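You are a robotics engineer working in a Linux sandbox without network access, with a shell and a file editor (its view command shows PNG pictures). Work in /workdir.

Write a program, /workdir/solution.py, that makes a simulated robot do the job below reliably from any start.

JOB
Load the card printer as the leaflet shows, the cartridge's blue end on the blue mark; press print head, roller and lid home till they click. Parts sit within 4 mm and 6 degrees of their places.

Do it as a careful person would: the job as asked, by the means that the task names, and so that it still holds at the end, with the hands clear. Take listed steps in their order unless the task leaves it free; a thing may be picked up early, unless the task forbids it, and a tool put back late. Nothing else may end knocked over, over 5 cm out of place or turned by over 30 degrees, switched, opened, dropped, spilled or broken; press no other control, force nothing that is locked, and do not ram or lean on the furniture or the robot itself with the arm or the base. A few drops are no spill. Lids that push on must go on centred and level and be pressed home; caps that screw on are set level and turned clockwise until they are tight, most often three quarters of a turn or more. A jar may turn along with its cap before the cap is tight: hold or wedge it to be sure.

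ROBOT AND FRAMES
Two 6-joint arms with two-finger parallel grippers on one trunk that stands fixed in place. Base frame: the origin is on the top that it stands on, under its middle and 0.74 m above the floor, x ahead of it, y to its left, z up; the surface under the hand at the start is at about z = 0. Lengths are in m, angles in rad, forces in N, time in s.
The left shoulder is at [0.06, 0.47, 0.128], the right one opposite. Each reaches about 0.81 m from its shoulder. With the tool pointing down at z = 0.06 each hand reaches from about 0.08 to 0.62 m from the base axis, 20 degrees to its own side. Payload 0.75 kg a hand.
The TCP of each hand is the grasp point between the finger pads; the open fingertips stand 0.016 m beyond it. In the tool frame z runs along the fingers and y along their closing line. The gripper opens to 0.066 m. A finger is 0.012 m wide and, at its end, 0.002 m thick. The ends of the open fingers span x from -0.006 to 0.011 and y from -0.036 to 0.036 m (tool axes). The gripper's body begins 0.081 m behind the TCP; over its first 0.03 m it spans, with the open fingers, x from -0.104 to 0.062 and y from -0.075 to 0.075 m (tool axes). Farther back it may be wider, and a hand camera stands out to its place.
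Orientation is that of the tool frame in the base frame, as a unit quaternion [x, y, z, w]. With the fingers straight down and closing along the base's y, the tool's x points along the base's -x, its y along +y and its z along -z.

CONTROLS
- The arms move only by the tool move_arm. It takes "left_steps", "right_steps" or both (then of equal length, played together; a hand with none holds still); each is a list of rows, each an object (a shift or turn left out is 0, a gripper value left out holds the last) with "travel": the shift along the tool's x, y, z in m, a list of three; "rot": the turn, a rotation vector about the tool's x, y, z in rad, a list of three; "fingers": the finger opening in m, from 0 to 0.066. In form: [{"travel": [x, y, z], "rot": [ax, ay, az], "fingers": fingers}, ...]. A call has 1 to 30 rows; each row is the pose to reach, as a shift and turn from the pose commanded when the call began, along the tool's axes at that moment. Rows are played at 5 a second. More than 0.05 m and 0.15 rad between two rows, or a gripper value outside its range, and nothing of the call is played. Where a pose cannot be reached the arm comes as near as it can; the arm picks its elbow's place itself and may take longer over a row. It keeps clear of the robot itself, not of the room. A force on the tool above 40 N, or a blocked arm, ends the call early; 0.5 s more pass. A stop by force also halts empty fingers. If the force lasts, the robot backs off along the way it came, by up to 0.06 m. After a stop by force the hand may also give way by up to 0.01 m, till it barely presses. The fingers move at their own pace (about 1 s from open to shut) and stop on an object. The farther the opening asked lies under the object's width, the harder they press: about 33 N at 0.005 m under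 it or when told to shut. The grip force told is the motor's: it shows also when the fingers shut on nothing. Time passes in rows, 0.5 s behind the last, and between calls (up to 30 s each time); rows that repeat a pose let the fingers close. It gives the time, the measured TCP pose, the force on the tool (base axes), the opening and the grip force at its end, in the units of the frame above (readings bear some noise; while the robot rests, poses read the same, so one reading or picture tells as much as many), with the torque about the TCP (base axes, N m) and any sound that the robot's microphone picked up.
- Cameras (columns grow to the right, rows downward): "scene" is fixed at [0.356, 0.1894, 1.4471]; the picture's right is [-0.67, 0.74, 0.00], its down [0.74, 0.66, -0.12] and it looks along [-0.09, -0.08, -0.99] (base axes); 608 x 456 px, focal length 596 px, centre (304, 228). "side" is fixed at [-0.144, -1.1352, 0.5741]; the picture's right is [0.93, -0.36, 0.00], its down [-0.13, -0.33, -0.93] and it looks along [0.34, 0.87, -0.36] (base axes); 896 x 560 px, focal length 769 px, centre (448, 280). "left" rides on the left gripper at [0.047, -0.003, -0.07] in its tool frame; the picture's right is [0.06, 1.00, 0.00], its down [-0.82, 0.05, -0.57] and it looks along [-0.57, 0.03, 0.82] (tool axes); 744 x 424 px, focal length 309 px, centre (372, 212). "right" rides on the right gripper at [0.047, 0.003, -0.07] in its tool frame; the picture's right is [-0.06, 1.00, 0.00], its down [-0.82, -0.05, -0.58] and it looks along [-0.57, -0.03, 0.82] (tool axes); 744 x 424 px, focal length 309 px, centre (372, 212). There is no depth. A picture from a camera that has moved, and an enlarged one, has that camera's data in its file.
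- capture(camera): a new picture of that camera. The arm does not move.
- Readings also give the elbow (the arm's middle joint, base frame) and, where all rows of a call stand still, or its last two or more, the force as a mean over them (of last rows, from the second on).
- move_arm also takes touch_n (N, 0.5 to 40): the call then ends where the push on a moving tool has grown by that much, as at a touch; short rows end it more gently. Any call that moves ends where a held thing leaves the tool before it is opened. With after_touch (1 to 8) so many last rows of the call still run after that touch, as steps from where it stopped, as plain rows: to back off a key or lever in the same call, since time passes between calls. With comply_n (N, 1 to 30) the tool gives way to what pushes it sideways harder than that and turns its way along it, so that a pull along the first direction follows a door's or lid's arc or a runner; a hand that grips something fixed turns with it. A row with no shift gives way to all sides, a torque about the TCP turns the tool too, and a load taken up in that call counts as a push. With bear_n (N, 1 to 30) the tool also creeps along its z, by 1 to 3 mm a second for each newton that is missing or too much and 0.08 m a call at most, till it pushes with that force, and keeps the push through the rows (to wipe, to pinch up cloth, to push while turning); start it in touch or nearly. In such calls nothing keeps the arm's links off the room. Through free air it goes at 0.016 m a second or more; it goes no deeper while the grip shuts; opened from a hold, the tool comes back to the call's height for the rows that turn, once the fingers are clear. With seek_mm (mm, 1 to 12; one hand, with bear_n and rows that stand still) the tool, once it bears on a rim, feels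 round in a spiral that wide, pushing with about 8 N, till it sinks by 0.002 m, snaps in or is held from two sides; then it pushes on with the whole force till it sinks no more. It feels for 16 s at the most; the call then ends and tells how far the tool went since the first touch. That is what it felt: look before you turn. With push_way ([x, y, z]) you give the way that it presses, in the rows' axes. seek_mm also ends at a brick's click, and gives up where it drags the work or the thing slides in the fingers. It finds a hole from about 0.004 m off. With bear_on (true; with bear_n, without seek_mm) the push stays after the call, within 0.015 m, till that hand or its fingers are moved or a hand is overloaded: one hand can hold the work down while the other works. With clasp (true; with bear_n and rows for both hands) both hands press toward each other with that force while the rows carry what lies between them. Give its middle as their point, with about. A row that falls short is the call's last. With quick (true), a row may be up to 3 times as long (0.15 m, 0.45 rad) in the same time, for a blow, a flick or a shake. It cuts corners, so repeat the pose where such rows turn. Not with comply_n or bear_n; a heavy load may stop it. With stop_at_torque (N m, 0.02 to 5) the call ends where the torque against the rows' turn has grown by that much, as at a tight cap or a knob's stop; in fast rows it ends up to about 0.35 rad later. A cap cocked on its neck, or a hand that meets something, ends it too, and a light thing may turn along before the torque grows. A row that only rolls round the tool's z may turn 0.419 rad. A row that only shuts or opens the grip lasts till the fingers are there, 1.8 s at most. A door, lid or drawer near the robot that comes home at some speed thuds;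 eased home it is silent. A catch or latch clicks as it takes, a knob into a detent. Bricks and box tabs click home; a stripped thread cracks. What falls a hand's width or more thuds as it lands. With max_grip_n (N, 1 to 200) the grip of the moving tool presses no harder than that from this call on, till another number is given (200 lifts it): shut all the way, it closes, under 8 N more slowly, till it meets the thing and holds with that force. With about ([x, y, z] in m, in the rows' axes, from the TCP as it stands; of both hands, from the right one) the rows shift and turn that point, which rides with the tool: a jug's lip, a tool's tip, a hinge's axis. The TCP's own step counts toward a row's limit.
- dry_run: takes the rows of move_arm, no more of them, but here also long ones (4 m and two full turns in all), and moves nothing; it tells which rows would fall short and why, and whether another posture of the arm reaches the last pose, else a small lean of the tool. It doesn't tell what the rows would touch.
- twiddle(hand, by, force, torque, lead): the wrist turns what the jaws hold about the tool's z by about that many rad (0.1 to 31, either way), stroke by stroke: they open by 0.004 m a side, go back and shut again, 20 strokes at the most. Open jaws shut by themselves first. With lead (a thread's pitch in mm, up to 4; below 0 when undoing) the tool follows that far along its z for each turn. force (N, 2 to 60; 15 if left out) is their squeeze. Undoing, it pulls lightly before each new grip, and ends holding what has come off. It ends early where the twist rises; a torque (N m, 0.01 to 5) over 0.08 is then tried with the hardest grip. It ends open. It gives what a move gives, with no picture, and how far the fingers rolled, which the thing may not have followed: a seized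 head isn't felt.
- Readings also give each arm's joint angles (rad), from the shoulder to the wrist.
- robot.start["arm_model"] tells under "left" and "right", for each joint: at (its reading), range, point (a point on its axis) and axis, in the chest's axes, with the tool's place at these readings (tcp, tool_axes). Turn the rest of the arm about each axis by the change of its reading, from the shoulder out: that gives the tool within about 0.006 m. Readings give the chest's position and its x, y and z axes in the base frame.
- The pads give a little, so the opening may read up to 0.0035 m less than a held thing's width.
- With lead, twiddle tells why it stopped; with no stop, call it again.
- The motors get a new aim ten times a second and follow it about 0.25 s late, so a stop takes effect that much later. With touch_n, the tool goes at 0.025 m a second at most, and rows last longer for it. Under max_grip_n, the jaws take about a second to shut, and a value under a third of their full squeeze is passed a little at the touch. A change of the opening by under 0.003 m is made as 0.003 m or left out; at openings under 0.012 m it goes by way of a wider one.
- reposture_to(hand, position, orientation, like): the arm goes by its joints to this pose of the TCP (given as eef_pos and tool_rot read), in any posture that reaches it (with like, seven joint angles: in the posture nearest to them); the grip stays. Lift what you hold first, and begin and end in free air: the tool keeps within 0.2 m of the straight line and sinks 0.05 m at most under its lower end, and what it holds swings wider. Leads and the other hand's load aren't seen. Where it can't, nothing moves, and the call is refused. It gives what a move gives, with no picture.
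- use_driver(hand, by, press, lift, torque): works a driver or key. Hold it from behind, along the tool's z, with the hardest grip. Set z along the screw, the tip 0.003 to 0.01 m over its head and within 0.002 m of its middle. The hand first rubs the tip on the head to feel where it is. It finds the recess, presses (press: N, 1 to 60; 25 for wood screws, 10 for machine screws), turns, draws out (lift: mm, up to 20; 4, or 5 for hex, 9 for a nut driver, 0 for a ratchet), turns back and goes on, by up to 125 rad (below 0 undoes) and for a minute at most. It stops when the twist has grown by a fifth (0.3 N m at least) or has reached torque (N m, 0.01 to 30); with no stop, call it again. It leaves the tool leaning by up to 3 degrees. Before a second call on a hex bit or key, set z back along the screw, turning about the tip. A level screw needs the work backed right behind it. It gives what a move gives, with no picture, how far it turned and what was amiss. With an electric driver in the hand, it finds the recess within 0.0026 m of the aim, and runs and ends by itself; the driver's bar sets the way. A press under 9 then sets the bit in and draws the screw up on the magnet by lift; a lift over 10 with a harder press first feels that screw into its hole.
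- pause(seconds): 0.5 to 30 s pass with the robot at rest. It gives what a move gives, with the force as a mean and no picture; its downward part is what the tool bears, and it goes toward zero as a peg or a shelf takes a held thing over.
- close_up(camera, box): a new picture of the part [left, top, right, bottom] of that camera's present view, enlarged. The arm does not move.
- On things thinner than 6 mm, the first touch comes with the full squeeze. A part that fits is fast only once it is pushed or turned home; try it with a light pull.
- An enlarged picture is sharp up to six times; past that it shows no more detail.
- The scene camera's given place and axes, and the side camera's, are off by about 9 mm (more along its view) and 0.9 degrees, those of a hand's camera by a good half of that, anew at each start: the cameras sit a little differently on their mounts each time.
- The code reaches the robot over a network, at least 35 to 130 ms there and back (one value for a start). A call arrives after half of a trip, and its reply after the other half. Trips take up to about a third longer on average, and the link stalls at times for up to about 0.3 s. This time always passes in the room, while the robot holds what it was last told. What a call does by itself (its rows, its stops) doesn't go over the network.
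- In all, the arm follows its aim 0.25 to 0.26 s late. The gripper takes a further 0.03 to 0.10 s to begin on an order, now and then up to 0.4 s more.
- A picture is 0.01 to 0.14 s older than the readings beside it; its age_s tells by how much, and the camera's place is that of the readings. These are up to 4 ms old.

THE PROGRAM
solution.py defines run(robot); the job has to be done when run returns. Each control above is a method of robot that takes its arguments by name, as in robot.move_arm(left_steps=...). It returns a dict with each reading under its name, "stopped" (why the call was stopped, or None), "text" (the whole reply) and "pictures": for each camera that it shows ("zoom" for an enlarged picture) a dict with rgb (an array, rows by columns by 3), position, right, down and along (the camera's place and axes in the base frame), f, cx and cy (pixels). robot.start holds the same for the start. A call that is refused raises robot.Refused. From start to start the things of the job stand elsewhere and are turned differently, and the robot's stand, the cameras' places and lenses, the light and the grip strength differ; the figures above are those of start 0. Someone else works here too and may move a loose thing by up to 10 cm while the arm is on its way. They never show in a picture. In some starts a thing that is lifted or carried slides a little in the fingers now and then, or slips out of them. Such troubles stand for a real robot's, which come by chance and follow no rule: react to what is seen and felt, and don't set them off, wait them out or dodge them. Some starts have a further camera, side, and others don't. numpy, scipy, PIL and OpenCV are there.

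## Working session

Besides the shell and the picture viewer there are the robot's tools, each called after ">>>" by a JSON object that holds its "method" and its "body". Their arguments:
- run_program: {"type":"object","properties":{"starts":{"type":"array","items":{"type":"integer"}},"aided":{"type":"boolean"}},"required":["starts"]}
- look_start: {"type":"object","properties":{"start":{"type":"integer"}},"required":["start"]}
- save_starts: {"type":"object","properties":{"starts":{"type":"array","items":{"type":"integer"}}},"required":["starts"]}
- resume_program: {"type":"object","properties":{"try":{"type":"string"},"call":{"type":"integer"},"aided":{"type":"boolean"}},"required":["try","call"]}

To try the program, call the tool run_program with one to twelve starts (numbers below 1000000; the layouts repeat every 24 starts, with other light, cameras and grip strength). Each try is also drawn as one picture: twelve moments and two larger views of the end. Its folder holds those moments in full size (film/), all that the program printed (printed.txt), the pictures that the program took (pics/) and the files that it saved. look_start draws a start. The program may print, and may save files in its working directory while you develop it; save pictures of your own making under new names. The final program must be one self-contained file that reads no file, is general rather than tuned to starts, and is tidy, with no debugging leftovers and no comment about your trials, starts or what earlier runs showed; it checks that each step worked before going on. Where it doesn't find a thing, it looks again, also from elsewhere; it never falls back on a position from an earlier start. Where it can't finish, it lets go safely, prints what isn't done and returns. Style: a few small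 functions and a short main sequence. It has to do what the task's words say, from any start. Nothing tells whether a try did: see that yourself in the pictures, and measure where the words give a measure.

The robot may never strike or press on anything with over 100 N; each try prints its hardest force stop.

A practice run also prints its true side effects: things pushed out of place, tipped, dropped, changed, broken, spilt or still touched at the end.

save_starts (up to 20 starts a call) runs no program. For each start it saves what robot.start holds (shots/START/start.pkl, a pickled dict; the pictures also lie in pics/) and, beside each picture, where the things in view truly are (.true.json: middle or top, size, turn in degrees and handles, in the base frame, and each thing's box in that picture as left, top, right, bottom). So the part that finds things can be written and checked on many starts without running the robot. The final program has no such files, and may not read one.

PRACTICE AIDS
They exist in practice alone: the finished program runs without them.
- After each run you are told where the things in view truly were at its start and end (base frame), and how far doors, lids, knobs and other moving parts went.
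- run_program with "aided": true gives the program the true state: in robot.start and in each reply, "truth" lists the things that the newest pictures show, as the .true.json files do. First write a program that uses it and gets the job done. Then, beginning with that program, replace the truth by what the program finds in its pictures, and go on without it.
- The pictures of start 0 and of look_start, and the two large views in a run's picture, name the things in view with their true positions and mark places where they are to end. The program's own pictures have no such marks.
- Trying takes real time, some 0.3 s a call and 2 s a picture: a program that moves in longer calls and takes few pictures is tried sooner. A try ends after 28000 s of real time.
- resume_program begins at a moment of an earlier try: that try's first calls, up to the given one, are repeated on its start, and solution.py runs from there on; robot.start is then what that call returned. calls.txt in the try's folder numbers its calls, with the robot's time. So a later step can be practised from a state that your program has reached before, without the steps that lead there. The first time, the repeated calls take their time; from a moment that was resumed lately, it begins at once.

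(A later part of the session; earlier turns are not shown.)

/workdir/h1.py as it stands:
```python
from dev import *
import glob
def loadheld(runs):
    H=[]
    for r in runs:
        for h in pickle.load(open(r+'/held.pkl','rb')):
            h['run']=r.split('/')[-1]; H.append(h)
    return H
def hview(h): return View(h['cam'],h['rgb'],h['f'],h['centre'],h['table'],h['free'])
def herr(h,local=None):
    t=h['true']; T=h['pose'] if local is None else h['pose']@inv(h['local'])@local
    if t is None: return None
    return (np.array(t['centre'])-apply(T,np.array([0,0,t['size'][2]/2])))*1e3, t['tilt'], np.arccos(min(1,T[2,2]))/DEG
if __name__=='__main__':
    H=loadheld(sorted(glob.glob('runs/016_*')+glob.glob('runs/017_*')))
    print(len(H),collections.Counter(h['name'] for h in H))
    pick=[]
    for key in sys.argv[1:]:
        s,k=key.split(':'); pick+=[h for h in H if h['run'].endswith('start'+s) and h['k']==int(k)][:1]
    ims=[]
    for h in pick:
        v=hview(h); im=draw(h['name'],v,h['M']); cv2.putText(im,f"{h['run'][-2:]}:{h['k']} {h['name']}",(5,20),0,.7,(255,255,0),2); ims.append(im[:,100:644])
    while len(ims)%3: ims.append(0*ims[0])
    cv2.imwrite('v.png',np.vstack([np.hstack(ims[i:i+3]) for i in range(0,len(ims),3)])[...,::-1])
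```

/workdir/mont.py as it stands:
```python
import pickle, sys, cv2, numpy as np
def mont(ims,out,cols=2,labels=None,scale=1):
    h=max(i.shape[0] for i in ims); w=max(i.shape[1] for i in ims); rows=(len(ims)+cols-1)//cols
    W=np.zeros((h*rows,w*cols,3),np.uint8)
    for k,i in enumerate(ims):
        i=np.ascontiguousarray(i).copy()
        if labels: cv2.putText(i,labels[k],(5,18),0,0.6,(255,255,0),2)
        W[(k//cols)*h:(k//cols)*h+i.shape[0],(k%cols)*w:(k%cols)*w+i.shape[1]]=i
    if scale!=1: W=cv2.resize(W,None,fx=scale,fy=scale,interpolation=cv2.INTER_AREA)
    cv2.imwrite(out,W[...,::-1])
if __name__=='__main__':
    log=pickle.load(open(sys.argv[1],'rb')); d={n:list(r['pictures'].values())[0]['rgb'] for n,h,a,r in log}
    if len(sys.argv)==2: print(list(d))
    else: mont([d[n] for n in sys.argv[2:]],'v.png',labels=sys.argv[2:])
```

>>> {"method": "run_program", "body": {"starts": [2,1], "aided": true}}

```text
start 2: the program ran to its end; ended at 797 s after 403 calls; force stops 0; side effects: none; picture: runs/018_start2/film.png
truly, at the start (base frame, m): ribbon cartridge middle [0.417, 0.221, 0.031], turned 7.0 degrees; card hopper middle [0.112, -0.141, 0.028], turned -85.0 degrees; blank card pack middle [0.358, 0.446, 0.015], turned -148.0 degrees; card weight middle [0.615, 0.306, 0.017], turned -121.0 degrees; print head middle [0.31, 0.283, 0.012], turned -173.0 degrees; cleaning roller middle [0.222, 0.247, 0.01], turned 93.0 degrees; printer lid middle [0.402, -0.4, 0.028], turned 98.0 degrees; card printer middle [0.355, -0.015, 0.053], turned -90.0 degrees; card printer leaflet middle [0.612, -0.014, 0.133], turned -92.0 degrees
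truly, at the end (base frame, m): ribbon cartridge middle [0.355, 0.07, 0.091], turned -90.0 degrees; card hopper middle [0.356, -0.125, 0.088], turned 90.0 degrees; blank card pack middle [0.356, -0.126, 0.079], turned 90.0 degrees; card weight middle [0.357, -0.125, 0.111], turned -90.0 degrees; print head middle [0.355, 0.07, 0.075], turned -90.0 degrees; cleaning roller middle [0.355, -0.018, 0.082], turned 90.0 degrees; printer lid middle [0.355, 0.05, 0.126], turned -90.0 degrees

start 1: the program ran to its end; ended at 878 s after 446 calls; force stops 0; side effects: none; picture: runs/018_start1/film.png
truly, at the start (base frame, m): ribbon cartridge middle [0.411, 0.225, 0.031], turned -83.0 degrees; card hopper middle [0.188, -0.2, 0.028], turned 140.0 degrees; blank card pack middle [0.167, 0.267, 0.015], turned 108.0 degrees; card weight middle [0.323, 0.387, 0.017], turned 88.0 degrees; print head middle [0.171, 0.147, 0.012], turned 83.0 degrees; cleaning roller middle [0.184, -0.05, 0.01], turned -40.0 degrees; printer lid middle [0.487, -0.388, 0.028], turned 79.0 degrees; card printer middle [0.355, -0.065, 0.053], turned -90.0 degrees; card printer leaflet middle [0.605, -0.036, 0.133], turned -87.0 degrees
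truly, at the end (base frame, m): ribbon cartridge middle [0.355, 0.02, 0.091], turned -90.0 degrees; card hopper middle [0.355, -0.176, 0.088], turned -90.0 degrees; blank card pack middle [0.354, -0.175, 0.079], turned 90.0 degrees; card weight middle [0.355, -0.175, 0.111], turned 90.0 degrees; print head middle [0.355, 0.02, 0.075], turned -90.0 degrees; cleaning roller middle [0.355, -0.068, 0.082], turned -90.0 degrees; printer lid middle [0.355, 0.0, 0.126], turned 90.0 degrees
```

```bash
cd /workdir; cp -r src src_ok2; cut -c1-170 runs/018_start1/trace.txt | grep -v "touch push 0.0" | head -330
```

```text
[19]  look1 scene ?pri58 ?pri31 ?pri58 ?pri25 pri59/0 ?lea42 ?lea36 ?lea74 ?lea74 lea43/12 ?hea68 ?rol66 ?rol22 ?rol22 ?car72 ?car73 ?lid68 ?hop31 ?hop31 ?hop58 ?pac55 ?p
[21]  look2 left pri50/6 hea64/9 rol66/3 car68/2 hop44/2 wei82/2 lea50/1 
[23]  look3 left pri59/1 rol67/0 car70/1 lid72/2 hop57/1 lea48/25 
[26]  look4 right pri57/8 rol62/1 lid54/1 hop62/3 lea46/19 
[28]  look5 right pri58/1 hea64/1 rol69/1 car68/1 pac59/1 wei82/2 
[28] PLAN head left 29  lean 0>0 (0.17 0.13) > (0.53 0.48) t=47.6
[29]   grip 66 -> 66.1 0.2N
[32]  look6 left hea63/6 pac48/3 
[32] PICK_UP
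[33]   grip 47 -> 47.0 0.1N
[35]  look7 left hea60/3 pac!30/3 
[36]   settle (-0.8 0.6 -1.0 -0.1 -0.0 0.2) 1 calls
[38]   grip 0 -> 28.3 23.8N
[39] SET_DOWN
[40]  look8 left H:hea54/5 pac65/3  inhand (1.0 -0.3 -1.4 -0.8 -0.9 -0.2) ERR (0 -1 2) tilt 92/91
[43]  look9 left H:hea49/1  inhand (0.4 -0.0 -4.3 -0.1 -1.5 0.5) ERR (-4 -4 -2) tilt 91/89
[45]  look10 left H:hea47/1  inhand (0.3 -0.1 -4.7 -0.1 -1.8 0.4) ERR (-4 -4 -3) tilt 92/90
[48] LET_GO
[50]   grip 47 -> 47.3 0.0N
[51] PLAN head left 28  lean 50>40 (0.53 0.48) > (0.53 0.48) t=98.3
[52]   grip 66 -> 66.1 0.0N
[54]  look11 left hea72/2 
[54] PICK_UP
[55]   grip 46 -> 45.9 0.1N
[57]  look12 left hea60/1 
[58]   settle (0.6 0.2 0.4 0.2 -0.3 0.0) 1 calls
[60]   grip 0 -> 27.2 23.6N
[61] SET_DOWN
[62]  look13 left H:hea55/1  inhand (-0.4 0.0 0.0 -0.0 0.1 -0.1) ERR (-3 -4 -1) tilt 90/89
[65]  look14 left H:hea56/0  inhand (-2.0 0.1 2.1 -0.1 0.9 -0.1) ERR (-3 -5 -2) tilt 1/1
[67]  look15 left H:hea60/0  inhand (-2.0 0.0 2.1 0.0 0.9 -0.1) ERR (-3 -5 -2) tilt 1/1
[70] LET_GO
[72]   grip 46 -> 46.2 0.1N
[73] PLAN head left 12  lean 10>10 (0.53 0.48) > seat t=138.3
[74]   grip 66 -> 66.1 0.0N
[77]  look16 left pri54/4 rol64/0 
[81]  look17 left hea73/4 
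[81] PICK_UP
[82]   grip 30 -> 30.0 0.1N
[84]  look18 left hea63/5 
[87]   settle (-0.3 -0.9 -0.2 0.2 0.0 -0.3) 3 calls
[89]   grip 0 -> 11.2 24.1N
[90] INSERT
[91]  look19 left H:hea54/3  inhand (0.1 0.2 -0.7 -0.3 -1.2 0.1) ERR (-4 -5 -0) tilt 0/2
[95]  look20 left H:hea46/1 pri49/2  inhand (-6.1 -0.2 6.9 0.1 -12.7 -0.2) off (-7.7 0.2 56.8 0.1 11.4 0.9) true (1 -1 65) -89 2 ERR (0 -2 9) tilt 2/11
[97]  look21 left H:hea52/1 pri48/3  inhand (-6.1 -0.1 7.0 0.2 -12.4 -0.3) off (1.4 1.6 15.8 0.6 0.0 0.0) true (5 1 26) -90 13 ERR (-2 -1 11) tilt 13/1
[100]   settle (0.3 0.4 1.0 -0.1 -0.0 -0.2) 3 calls
[101]  look22 left H:hea55/1 pri49/1  inhand (-6.3 -0.0 7.4 0.3 -12.2 -0.4) off (0.5 0.7 9.9 0.2 -0.3 -0.1) true (4 -0 20) -90 13 ERR (-2 -2 11) tilt 13/0
[101]   line_up -> None off (0.5 0.7 9.9 0.2 -0.3 -0.1)
[103]  look23 left H:hea52/3 pri47/1  inhand (-5.5 0.0 5.5 0.2 -11.7 -0.3) off (1.5 -0.1 1.1 -0.1 -0.8 -0.0) true (5 -0 9) -90 13 ERR (-2 -1 9) tilt 13/1
[103]   sinks_to -> True off (1.5 -0.1 1.1 -0.1 -0.8 -0.0)
[104]   touch push 8 lag (0.3 0.3 -3.9 0.5 0.3 0.0) F (-4 7 6)
[105]   touch push 14 lag (1.4 0.0 -1.2 0.5 0.2 0.4) F (1 -1 16)
[106]   touch push 20 lag (1.4 -0.0 0.8 0.1 -0.2 0.2) F (2 -6 25)
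[107]   touch push 25 lag (1.4 -0.0 0.8 0.0 -0.2 0.3) F (1 -2 27)
[108]   touch push 30 lag (1.3 0.2 0.5 0.0 -0.1 0.3) F (-0 -1 29)
[108]   press -> False off (1.4 0.2 -6.9 0.0 -0.1 0.3)
[110]  look24 left H:hea55/5 pri48/1  inhand (-4.3 -0.1 5.0 -0.1 -12.0 0.0) off (1.2 0.6 18.9 0.3 0.5 -0.4) true (4 -0 27) -90 8 ERR (-3 -2 9) tilt 8/1
[115]   settle (-0.4 -0.2 -0.0 -0.0 -0.3 -0.1) 5 calls
[116]  look25 left H:hea54/4 pri48/0  inhand (-4.5 -0.1 5.3 0.1 -12.2 -0.2) off (-0.4 0.1 9.4 0.2 -0.1 0.3) true (2 -0 18) -90 9 ERR (-3 -1 10) tilt 9/0
[116]   line_up -> None off (-0.4 0.1 9.4 0.2 -0.1 0.3)
[118]  look26 left H:hea54/3 pri48/0  inhand (-5.4 -0.1 7.0 0.2 -13.9 -0.4) off (-0.6 -0.5 -1.3 0.3 1.5 0.4) true (3 -1 9) -90 9 ERR (-3 -1 11) tilt 9/2
[118]   sinks_to -> True off (-0.6 -0.5 -1.3 0.3 1.5 0.4)
[119]   touch push 8 lag (-1.6 0.6 -4.4 0.2 0.8 -0.1) F (5 -10 3)
[120]   touch push 14 lag (-1.3 0.2 -0.0 0.1 -0.0 0.1) F (0 -2 19)
[121]   touch push 20 lag (-1.3 0.2 0.9 0.1 -0.0 0.1) F (1 -1 23)
[122]   touch push 25 lag (-1.4 0.1 0.9 0.2 -0.0 -0.1) F (0 -2 28)
[123]   touch push 30 lag (-1.4 0.1 1.0 0.1 -0.0 -0.1) F (-1 2 30)
[123]   press -> False off (-1.3 0.1 -8.0 0.1 -0.0 -0.1)
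[125]  look27 left H:hea49/5 pri48/1  inhand (-4.1 -0.0 7.3 0.2 -11.2 -0.3) off (-0.9 -0.3 16.8 0.7 -2.4 -0.4) true (0 -1 27) -91 8 ERR (-4 -2 11) tilt 8/2
[131]   settle (-0.3 0.2 -0.1 0.0 -0.0 0.3) 6 calls
[132]  look28 left H:hea49/7 pri49/0  inhand (-4.6 -0.3 9.2 0.0 -11.0 0.1) off (-0.0 0.9 7.4 -0.0 -0.2 -0.3) true (1 -0 19) -90 5 ERR (-5 -2 13) tilt 5/0
[133]   settle (0.8 -0.2 0.1 -0.1 -0.0 0.1) 1 calls
[134]  look29 left H:hea49/2 pri49/1  inhand (-6.3 -0.1 7.0 0.3 -14.1 -0.3) off (-2.7 -0.1 11.0 0.1 3.1 0.5) true (2 -0 21) -90 5 ERR (-2 -1 11) tilt 5/3
[135]   settle (0.1 0.2 0.2 -0.3 0.1 0.0) 1 calls
[136]  look30 left H:hea49/1 pri50/0  inhand (0.0 0.2 -0.1 -0.4 -5.9 0.0) off (5.2 -0.1 18.8 -0.7 -8.1 -0.5) true (3 -0 20) -90 8 ERR (-6 -1 2) tilt 8/8
[136]   line_up -> None off (5.2 -0.1 18.8 -0.7 -8.1 -0.5)
[138]  look31 left H:hea51/1 pri51/1  inhand (0.0 0.2 -0.2 -0.3 -6.0 0.1) off (-0.6 0.4 -0.6 0.4 0.3 -0.6) true (0 -0 1) -90 0 ERR (-5 -1 3) tilt 0/0
[138]   sinks_to -> True off (-0.6 0.4 -0.6 0.4 0.3 -0.6)
[139]   touch push 8 lag (-0.6 0.3 -0.1 -0.0 0.1 0.0) F (2 -5 6)
[140]   touch push 14 lag (-0.5 0.2 0.7 0.1 -0.0 -0.1) F (-3 3 16)
[141]   TEXT  ['heard: snap']
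[141]   touch push 20 lag (-0.5 -0.3 -0.1 0.1 0.1 0.0) F (1 -4 24)
[141]   press -> True off (-0.5 -0.3 -3.1 0.1 0.1 0.0)
[141] LET_GO
[143]   grip 30 -> 30.2 0.1N
[145]  look32 left pri50/0 hea73/4 rol59/0 
[145] SEATED head t=281.0
[145] PLAN roller right 28  lean 0>0 (0.17 -0.04) > (0.29 -0.36) t=281.0
[147]   grip 66 -> 66.1 0.2N
[150]  look33 right rol78/2 
[150] PICK_UP
[151]   grip 46 -> 45.9 0.0N
[153]  look34 right rol65/3 
[155]   settle (1.3 0.5 0.8 0.2 -0.2 0.0) 2 calls
[156]   MOVED roller 14 mm
[157]   grip 0 -> 26.9 23.8N
[158] SET_DOWN
[159]  look35 right H:rol50/2  inhand (-0.9 0.0 1.0 0.1 -1.6 -0.1) ERR (-5 -0 -1) tilt 90/92
[161]  look36 right H:rol56/0 hop57/1  inhand (-0.8 0.0 0.8 0.1 -0.5 -0.2) ERR (-7 0 -2) tilt 88/89
[163]  look37 right H:rol58/0 hop56/2  inhand (-0.5 0.0 0.5 0.0 -0.5 -0.1) ERR (-8 1 -1) tilt 90/90
[166] LET_GO
[168]   grip 46 -> 45.9 0.1N
[169] PLAN roller right 28  lean 50>40 (0.29 -0.36) > (0.29 -0.44) t=337.2
[170]   grip 66 -> 66.1 0.0N
[172]  look38 right pri42/5 rol71/1 hop48/0 
[172] PICK_UP
[173]   grip 46 -> 45.9 0.0N
[175]  look39 right rol60/3 hop45/0 
[176]   settle (-0.4 1.0 -0.4 0.1 0.3 -0.4) 1 calls
[177]   MOVED roller 6 mm
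[178]   MOVED roller 4 mm
[178]   grip 0 -> 26.9 23.8N
[179] SET_DOWN
[180]  look40 right H:rol45/7 hop49/4  inhand (6.5 -0.1 3.3 0.7 25.4 -1.3) ERR (-7 1 -1) tilt 52/65
[182]  look41 right H:rol58/5  inhand (6.5 -0.1 3.3 0.6 26.1 -1.1) ERR (-7 0 -3) tilt 13/0
[184]  look42 right H:rol59/5  inhand (6.5 -0.1 3.2 0.6 26.3 -1.0) ERR (-8 1 -2) tilt 13/1
[187] LET_GO
[189]   grip 46 -> 45.9 0.1N
[190] PLAN roller right 28  lean 10>10 (0.29 -0.44) > seat t=372.2
[191]   grip 66 -> 66.1 0.0N
[194]  look43 right pri56/3 lid53/5 hop49/1 
[197]  look44 right rol74/1 lid47/2 
[197] PICK_UP
[198]   grip 46 -> 45.9 0.0N
[200]  look45 right rol71/1 
[201]   settle (-0.5 -0.3 -1.4 0.1 0.1 -0.2) 1 calls
[203]   grip 0 -> 26.9 23.7N
[204] INSERT
[205]  look46 right H:rol57/1  inhand (-0.5 -0.0 -2.1 0.0 -0.3 -0.3) ERR (-8 -0 -1) tilt 1/1
[208]  look47 right H:rol66/5 pri56/2  inhand (-0.3 0.1 0.3 -0.2 2.1 0.4) off (-1.8 -0.9 58.8 2.2 0.3 -0.8) true (-1 -2 57) -91 2 ERR (-5 -2 -1) tilt 2/2
[210]  look48 right H:rol59/2 pri52/1  inhand (0.2 0.1 0.2 -0.3 -0.4 0.1) off (0.9 1.6 21.7 -2.5 -0.2 0.1) true (1 3 20) -90 1 ERR (-6 -1 -1) tilt 1/3
[212]   settle (0.5 0.2 -0.1 -0.1 0.2 0.1) 2 calls
[213]  look49 right H:rol65/6 pri50/2  inhand (-0.4 0.1 0.3 -0.2 2.3 0.3) off (0.4 1.2 9.5 2.7 0.5 -0.3) true (1 0 8) -90 3 ERR (-6 -2 -1) tilt 3/3
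[216]   settle (0.4 -0.3 -0.3 -0.0 0.0 0.1) 3 calls
[217]  look50 right H:rol64/6 pri51/1  inhand (-0.4 0.1 0.1 -0.2 2.3 0.4) off (0.5 -0.1 9.7 0.1 0.2 -0.1) true (1 0 8) -90 0 ERR (-6 -1 -1) tilt 0/0
[217]   line_up -> None off (0.5 -0.1 9.7 0.1 0.2 -0.1)
[219]  look51 right H:rol62/5 pri53/1  inhand (-0.4 0.1 0.1 -0.2 2.1 0.4) off (-0.0 0.3 1.6 0.0 0.2 -0.3) true (0 1 -0) -90 0 ERR (-6 -1 -1) tilt 0/0
[219]   sinks_to -> True off (-0.0 0.3 1.6 0.0 0.2 -0.3)
[220]   touch push 8 lag (-0.5 -0.0 1.0 -0.1 0.3 0.2) F (-0 0 3)
[221]   touch push 14 lag (-0.5 -0.0 1.0 -0.1 0.3 0.2) F (1 1 6)
[222]   touch push 20 lag (-0.4 -0.1 0.8 -0.1 0.3 0.2) F (3 4 13)
[223]   TEXT  ['heard: snap']
[223]   touch push 25 lag (0.0 -0.2 -0.2 0.0 0.3 0.1) F (0 -0 16)
[223]   press -> True off (-0.2 -0.2 0.2 0.0 0.3 0.1)
[223] LET_GO
[225]   grip 46 -> 45.9 0.2N
[227]  look52 right pri55/1 rol74/1 lid46/4 
[227] SEATED roller t=440.0
[227] PLAN cartridge left 34  lean 10>10 (0.42 0.23) > seat t=440.0
[230]   grip 66 -> 66.1 0.0N
[233]  look53 left pri58/0 hea74/1 car72/2 pac42/1 wei85/0 
[235]  look54 left car71/1 wei78/6 
[235] PICK_UP
[236]   grip 52 -> 52.1 0.1N
[238]  look55 left car71/1 wei73/3 
[239]   settle (-0.3 -1.3 0.8 -0.3 0.2 -0.1) 1 calls
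[241]   grip 0 -> 33.3 24.0N
[242] INSERT
[243]  look56 left H:car62/2 pac!36/2 wei69/1  inhand (-0.6 0.1 -0.8 -0.0 -0.2 -0.2) ERR (-5 -2 -2) tilt 1/1
[245]  look57 left H:car61/1 wei85/0  inhand (-0.7 0.1 -0.7 0.0 -0.1 -0.2) off (-3.9 -2.2 68.9 0.0 -0.4 -0.5) true (-4 -2 68) -90 1 ERR (-5 -2 -0) tilt 1/0
[247]  look58 left H:car64/2  inhand (-0.6 0.1 -0.8 0.0 -0.4 -0.2) off (-3.0 -0.9 19.1 0.3 0.3 -0.5) true (-3 -1 18) -90 0 ERR (-5 -2 -1) tilt 0/0
[253]   settle (0.6 0.4 1.0 0.0 0.1 0.2) 6 calls
[254]  look59 left H:car61/2  inhand (-0.6 0.1 -0.8 -0.0 -0.5 -0.1) off (0.5 0.9 15.3 0.2 0.1 0.1) true (1 1 14) -90 0 ERR (-4 -2 -1) tilt 0/0
[254]   line_up -> None off (0.5 0.9 15.3 0.2 0.1 0.1)
[256]  look60 left H:car63/1  inhand (-0.7 0.1 -0.7 0.0 -0.5 -0.1) off (-0.1 0.5 -0.0 0.2 0.1 0.1) true (0 -0 -1) -90 0 ERR (-5 -2 -0) tilt 0/0
[256]   sinks_to -> True off (-0.1 0.5 -0.0 0.2 0.1 0.1)
[256] LET_GO
[258]   grip 52 -> 52.4 0.1N
[260]  look61 left car74/0 wei85/0 
[260] SEATED cartridge t=501.1
[260] PLAN lid right 12  lean 20>20 (0.50 -0.39) > seat t=501.1
[263]   grip 66 -> 65.8 0.2N
[266]  look62 right pri63/1 rol69/2 car64/1 hop64/1 
[268]  look63 right lid70/0 
[268] PICK_UP
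[269]   grip 30 -> 30.0 0.1N
[271]  look64 right lid65/1 
[273]   settle (-0.8 -0.4 -0.7 0.1 -0.1 0.2) 2 calls
[275]   grip 0 -> 11.5 23.6N
[276] INSERT
[277]  look65 right H:lid61/1  inhand (-0.1 -0.0 -0.6 -0.4 -0.1 0.0) ERR (-7 -1 0) tilt 0/0
[280]  look66 right H:lid59/0  inhand (-1.3 -0.1 6.1 -0.1 -0.5 0.3) off (-0.4 0.9 59.5 -0.7 0.5 -0.6) true (0 1 59) 90 1 ERR (-5 -2 0) tilt 1/1
[282]  look67 right H:lid58/0  inhand (-1.4 -0.1 6.1 -0.1 -0.6 0.3) off (-2.0 2.5 17.2 0.0 0.3 0.6) true (-2 3 17) 91 0 ERR (-5 -1 0) tilt 0/0
[288]   settle (-0.9 0.5 1.4 0.1 -0.2 0.3) 6 calls
[289]  look68 right H:lid57/0  inhand (-1.4 -0.1 6.1 -0.1 -0.6 0.3) off (-0.5 0.8 10.7 0.2 -0.1 0.2) true (-1 1 10) 90 0 ERR (-5 -2 -0) tilt 0/0
[289]   line_up -> None off (-0.5 0.8 10.7 0.2 -0.1 0.2)
[291]  look69 right H:lid56/0  inhand (-1.4 -0.0 6.0 -0.1 -0.7 0.1) off (0.0 0.4 0.7 0.1 -0.2 0.3) true (0 1 1) 90 0 ERR (-5 -1 1) tilt 0/0
[291]   sinks_to -> True off (0.0 0.4 0.7 0.1 -0.2 0.3)
[292]   touch push 8 lag (-0.2 -0.4 0.7 -0.0 -0.0 0.2) F (2 4 3)
[293]   touch push 14 lag (-0.3 -0.5 0.8 -0.0 -0.0 0.2) F (3 5 11)
[294]   touch push 20 lag (-0.4 -0.4 0.9 0.1 0.2 0.2) F (-1 -1 14)
[295]   TEXT  ['heard: snap']
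[295]   touch push 25 lag (-0.1 -0.2 0.0 0.1 0.3 0.0) F (3 7 19)
[295]   press -> True off (-0.5 -0.0 -0.8 0.1 0.3 0.0)
[295] LET_GO
[297]   grip 30 -> 30.5 0.1N
[299]  look70 right lid60/0 
[299] SEATED lid t=575.0
[299] PLAN hopper right 3  lean 0>0 (0.19 -0.20) > seat t=575.0
[300]   grip 66 -> 66.1 0.0N
[303]  look71 right hop64/1 
[305]  look72 right hop57/1 
[305] PICK_UP
[306]   grip 21 -> 20.7 0.0N
[308]  look73 right hop53/0 
[309]   settle (-0.5 0.7 0.5 -0.0 -0.4 0.1) 1 calls
[311]   grip 0 -> 2.2 23.7N
[312] INSERT
[313]  look74 right H:hop48/1  inhand (-0.2 -0.1 0.2 0.3 0.2 0.2) ERR (-6 -1 -1) tilt 0/0
[316]  look75 right H:hop62/1  inhand (-0.0 0.2 -0.7 0.1 0.5 0.1) off (2.0 -2.2 65.2 -0.3 -0.0 -0.2) true (2 -1 63) -90 1 ERR (-7 -1 -2) tilt 1/0
[318]  look76 right H:hop63/1  inhand (-0.1 0.2 -0.5 0.2 0.5 0.2) off (1.4 0.0 24.5 0.3 0.1 -0.6) true (1 1 23) -90 1 ERR (-7 -1 -1) tilt 1/0
[322]   settle (0.1 0.4 0.0 0.0 0.1 -0.1) 4 calls
[323]  look77 right H:hop68/1  inhand (-0.1 0.2 -0.4 0.1 0.5 0.2) off (0.3 0.4 14.6 0.2 -0.1 -0.1) true (0 1 13) -90 0 ERR (-7 -1 -1) tilt 0/0
[323]   line_up -> None off (0.3 0.4 14.6 0.2 -0.1 -0.1)
[325]  look78 right H:hop62/1  inhand (-0.2 0.0 -0.2 0.0 0.3 0.3) off (0.5 -1.1 0.0 -0.1 -0.1 -0.2) true (0 0 -1) -90 0 ERR (-7 -1 -1) tilt 0/0
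[325]   sinks_to -> True off (0.5 -1.1 0.0 -0.1 -0.1 -0.2)
[325] LET_GO
[327]   grip 21 -> 21.3 0.2N
[329]  look79 right hop65/1 
[329] SEATED hopper t=638.8
[329] PLAN pack left 54  lean 0>0 (0.17 0.27) > (0.17 -0.00) t=638.8
[332]   grip 66 -> 66.1 0.1N
[334]  look80 left pac75/1 
[334] PICK_UP
[334]   grip 66 -> 66.1 0.1N
[336]  look81 left pac66/1 
[338]   settle (-0.2 -0.2 2.1 0.1 -0.0 -0.4) 2 calls
[340]   grip 0 -> 53.5 18.3N
[341] SET_DOWN
[342]  look82 left H:pac51/3  inhand (-0.9 0.1 0.5 -0.1 -0.4 -0.3) ERR (-4 0 -1) tilt 1/1
[344]  look83 left H:pac53/3  inhand (-0.9 0.1 0.6 -0.1 -0.5 -0.3) ERR (-4 -0 -0) tilt 0/0
[346]  look84 left H:pac54/2  inhand (-0.9 0.1 0.6 -0.0 -0.3 -0.3) ERR (-4 0 -0) tilt 0/0
[349] LET_GO
[351]   grip 66 -> 65.5 0.1N
[352] PLAN pack right 54  lean 0>0 (0.17 0.00) > seat t=682.4
[355]   grip 66 -> 65.5 0.1N
[357]  look85 right lid80/0 hop56/0 
[359]  look86 right pac83/0 
[359] PICK_UP
[359]   grip 66 -> 65.5 0.1N
[361]  look87 right pac81/0 
[367]   settle (-1.4 0.3 -0.1 0.0 -0.0 0.1) 6 calls
[369]   grip 0 -> 53.5 19.0N
[370] INSERT
[371]  look88 right H:pac57/0  inhand (0.9 -0.1 -0.5 0.1 -0.3 0.2) ERR (-5 -1 -1) tilt 1/0
[373]  look89 right H:pac60/1 lid77/0  inhand (1.1 -0.1 -0.7 -0.0 -0.5 0.2) off (3.1 -1.6 75.7 0.3 -0.2 -0.2) true (4 -1 76) 90 0 ERR (-6 -0 -1) tilt 0/1
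[375]  look90 right H:pac64/0 lid79/0  inhand (1.1 -0.1 -0.9 -0.0 -0.2 0.1) off (-0.7 1.2 66.0 -0.1 -0.1 0.1) true (0 1 66) 90 0 ERR (-6 -1 -1) tilt 0/0
[376]   settle (-0.1 0.7 0.2 -0.0 -0.1 0.1) 1 calls
[377]  look91 right H:pac63/0 lid76/0  inhand (1.0 -0.1 -0.7 -0.0 -0.4 0.1) off (-0.4 1.0 55.7 0.2 -0.1 -0.0) true (0 1 56) 90 0 ERR (-6 -1 -1) tilt 0/0
[377]   line_up -> None off (-0.4 1.0 55.7 0.2 -0.1 -0.0)
[379]  look92 right H:pac61/1  inhand (0.9 -0.0 -0.6 0.0 -0.6 0.3) off (-1.0 0.2 39.9 0.3 -0.1 -0.3) true (0 0 40) 90 0 ERR (-6 -1 -1) tilt 0/1
[379]   sinks_to -> True off (-1.0 0.2 39.9 0.3 -0.1 -0.3)
[381]  look93 right H:pac52/0 hop67/0  inhand (0.7 -0.1 -0.4 -0.0 -0.4 0.1) off (-0.9 0.4 0.4 0.0 0.0 -0.1) true (-1 0 1) 90 0 ERR (-7 -1 -0) tilt 0/0
[381]   sinks_to -> True off (-0.9 0.4 0.4 0.0 0.0 -0.1)
[381] LET_GO
[383]   grip 66 -> 65.5 0.1N
[385]  look94 right lid83/0 hop58/3 pac74/1 
[385] SEATED pack t=747.8
[385] PLAN weight left 36  lean 0>0 (0.33 0.39) > (0.17 -0.00) t=747.8
[386]   grip 66 -> 65.5 0.0N
[388]  look95 left wei78/4 
[388] PICK_UP
[389]   grip 54 -> 54.3 0.1N
[391]  look96 left wei71/6 
[394]   settle (-0.9 0.8 -0.2 0.1 -0.0 -0.1) 3 calls
[396]   grip 0 -> 35.6 24.1N
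[397] SET_DOWN
[398]  look97 left H:wei68/3  inhand (-2.3 0.1 -1.5 -0.2 -0.5 0.1) ERR (-5 -3 -1) tilt 0/0
[401]  look98 left H:wei67/3  inhand (-2.4 0.1 -1.4 -0.2 -0.0 0.1) ERR (-4 1 2) tilt 1/1
[403]  look99 left H:wei66/3  inhand (-2.3 0.1 -1.4 -0.2 -0.5 0.1) ERR (-4 1 1) tilt 1/1
[406] LET_GO
[408]   grip 54 -> 53.5 0.1N
[409] PLAN weight right 36  lean 0>0 (0.17 0.00) > seat t=794.1
[411]   grip 66 -> 65.5 0.1N
[414]  look100 right hop62/5 pac41/1 wei69/1 
[417]  look101 right wei81/2 
[417] PICK_UP
[418]   grip 54 -> 54.6 0.0N
[420]  look102 right wei76/1 
[423]   settle (0.7 -0.4 -1.0 0.1 -0.1 -0.0) 3 calls
[425]   grip 0 -> 35.6 23.5N
[426] INSERT
[427]  look103 right H:wei69/2  inhand (-1.1 0.0 -1.3 0.0 1.0 0.1) ERR (-4 -1 1) tilt 1/2
[430]  look104 right H:wei66/2 hop61/2  inhand (-1.2 0.2 -0.7 -0.2 0.4 -0.0) off (-2.8 -1.0 67.2 -0.1 0.6 -0.1) true (-1 0 69) 90 2 ERR (-4 0 1) tilt 2/1
[432]  look105 right H:wei67/2 hop59/2  inhand (-1.2 0.2 -0.7 -0.2 0.4 -0.1) off (0.6 0.0 34.1 -0.0 0.0 -0.2) true (2 1 36) 90 1 ERR (-5 0 1) tilt 1/0
[435]   settle (0.1 -0.7 -0.5 -0.1 0.0 -0.2) 3 calls
[436]  look106 right H:wei66/2 hop58/0  inhand (-1.1 0.2 -0.7 -0.2 0.4 -0.0) off (-0.0 -0.8 24.9 0.0 -0.1 -0.2) true (1 0 27) 90 1 ERR (-5 -0 1) tilt 1/0
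[436]   line_up -> None off (-0.0 -0.8 24.9 0.0 -0.1 -0.2)
[438]  look107 right H:wei62/2 hop54/0  inhand (-1.1 0.2 -0.9 -0.1 0.4 -0.0) off (0.1 0.8 9.1 0.6 -0.1 0.1) true (1 1 12) 90 1 ERR (-5 -1 2) tilt 1/1
[438]   sinks_to -> True off (0.1 0.8 9.1 0.6 -0.1 0.1)
[440]  look108 right H:wei58/1 hop51/1  inhand (-1.0 0.1 -0.8 -0.1 0.3 -0.1) off (-0.9 0.6 -0.9 0.6 -0.1 0.2) true (0 1 2) 90 1 ERR (-5 -0 2) tilt 1/1
[440]   sinks_to -> True off (-0.9 0.6 -0.9 0.6 -0.1 0.2)
[440] LET_GO
[442]   grip 54 -> 53.5 0.0N
[444]  look109 right hop53/4 wei69/2 
[444] SEATED weight t=867.7
[446] END real 716s
[446]   truth cartridge [0.355, 0.02, 0.091] -90.0 0
[446]   truth hopper [0.355, -0.176, 0.088] -90.0 0
[446]   truth pack [0.354, -0.175, 0.079] 90.0 0
[446]   truth weight [0.355, -0.175, 0.111] 90.0 0
[446]   truth head [0.355, 0.02, 0.075] -90.0 0
[446]   truth roller [0.355, -0.068, 0.082] -90.0 0
[446]   truth lid [0.355, 0.0, 0.126] 90.0 0
```

```bash
cd /workdir; cat ov.py; cat h2.py | head -60; rm -f v.png; python3 ov.py runs/018_start1 19 20 21 30 crop=250,120,500,380 s=2 c=4 2>&1 | tail -3
```

```text
import sys,cv2,glob,os
from mont import mont
# ov.py RUN n n n ... [crop=x0,y0,x1,y1] [s=scale] [c=cols] [raw]
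a=sys.argv[2:]; o=dict(x.split('=') for x in a if '=' in x); ns=[int(x) for x in a if x.isdigit()]
ims=[cv2.imread(f'{sys.argv[1]}/o{n:03d}.jpg')[...,::-1] for n in ns]
if 'crop' in o: x0,y0,x1,y1=map(int,o['crop'].split(',')); ims=[i[y0:y1,x0:x1] for i in ims]
s=float(o.get('s',1)); ims=[cv2.resize(i,None,fx=s,fy=s,interpolation=cv2.INTER_CUBIC if s>1 else cv2.INTER_AREA) for i in ims]
if os.path.exists('v.png'): os.remove('v.png')
mont(ims,'v.png',int(o.get('c',2)),[str(n) for n in ns])
from h1 import *
from multiprocessing import Pool
def inhand(h):
    v=hview(h); n=h['name']; shape=SHAPES[n]; M=h['M']; hinge=inv(h['local'])@PAD
    down=(h['pose']@hinge)[2,:3]*[-1,0,-1]
    A=adjoint(hinge); doubt=A@np.diag(spreads((2,0.7,2),(1,3,1))**2)@A.T
    t=time.time()
    s0,M0,I0=search(shape,v,[M],doubt,behind=None)
    G=[M@hinge@shift(*down*d*MM)@turn(1,a*DEG)@inv(hinge) for d in (0,4,8,12,16) for a in range(-30,31,6)]
    s1,M1,I1=search(shape,v,G,doubt,behind=None,keep=5)
    o=[]
    for s,X,I in ((s0,M0,I0),(s1,M1,I1)):
        dev=untwist(inv(hinge)@inv(M)@X@hinge)*U; e=herr(h,h['local']@inv(M)@X)
        o.append((s,dev,e))
    return h['run'][-1],h['k'],n,o,herr(h),time.time()-t
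if __name__=='__main__':
    cv2.setNumThreads(1)
    H=loadheld(sorted(glob.glob('runs/016_*')+glob.glob('runs/017_*')))
    with Pool(2) as p: R=p.map(inhand,H)
    pickle.dump(R,open('h2.pkl','wb'))
    print(np.mean([r[-1] for r in R]))
```

View /workdir/v.png

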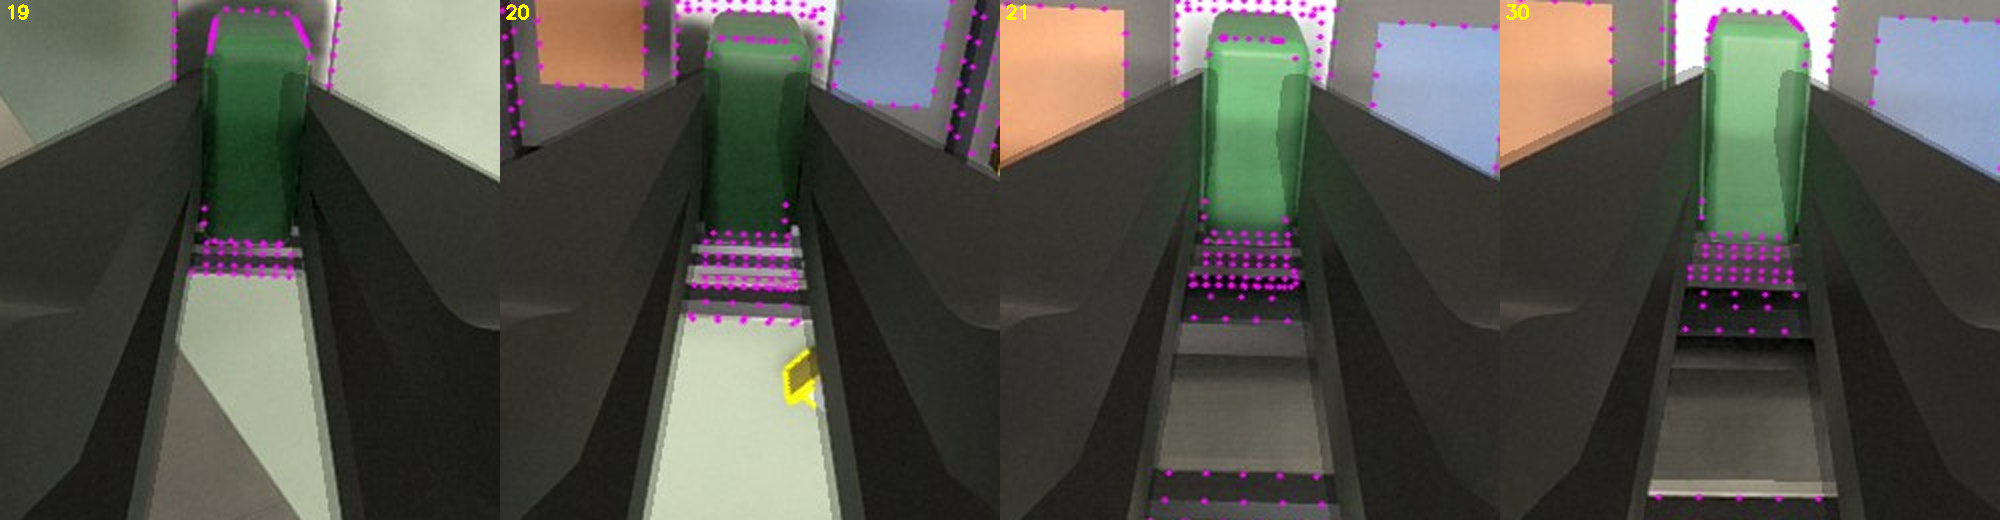

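```bash
cd /workdir; cat h1.py; cat h3.py
```

```text
from dev import *
import glob
def loadheld(runs):
    H=[]
    for r in runs:
        for h in pickle.load(open(r+'/held.pkl','rb')):
            h['run']=r.split('/')[-1]; H.append(h)
    return H
def hview(h): return View(h['cam'],h['rgb'],h['f'],h['centre'],h['table'],h['free'])
def herr(h,local=None):
    t=h['true']; T=h['pose'] if local is None else h['pose']@inv(h['local'])@local
    if t is None: return None
    return (np.array(t['centre'])-apply(T,np.array([0,0,t['size'][2]/2])))*1e3, t['tilt'], np.arccos(min(1,T[2,2]))/DEG
if __name__=='__main__':
    H=loadheld(sorted(glob.glob('runs/016_*')+glob.glob('runs/017_*')))
    print(len(H),collections.Counter(h['name'] for h in H))
    pick=[]
    for key in sys.argv[1:]:
        s,k=key.split(':'); pick+=[h for h in H if h['run'].endswith('start'+s) and h['k']==int(k)][:1]
    ims=[]
    for h in pick:
        v=hview(h); im=draw(h['name'],v,h['M']); cv2.putText(im,f"{h['run'][-2:]}:{h['k']} {h['name']}",(5,20),0,.7,(255,255,0),2); ims.append(im[:,100:644])
    while len(ims)%3: ims.append(0*ims[0])
    cv2.imwrite('v.png',np.vstack([np.hstack(ims[i:i+3]) for i in range(0,len(ims),3)])[...,::-1])
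from h1 import *
R=pickle.load(open('h2.pkl','rb'))
f=lambda x:' '.join(f'{v:3.0f}' for v in x)
last=None
for run,k,n,o,e,t in R:
    if n not in sys.argv[1:] or e is None: continue
    key=(run,np.round(e[0][2]/2),e[1]//3,np.round(o[1][1][[0,2,4]]/2).tolist())
    if key==last: continue
    last=key
    print(f'{run}:{k:<3} {n[:3]} true z{e[0][2]:3.0f} t{e[1]-e[2]:3.0f} |',' | '.join(f'{s*100:.0f} dev {f(d[[0,2,4]])} z{x[0][2]:3.0f} t{x[1]-x[2]:3.0f}' for s,d,x in o))
```

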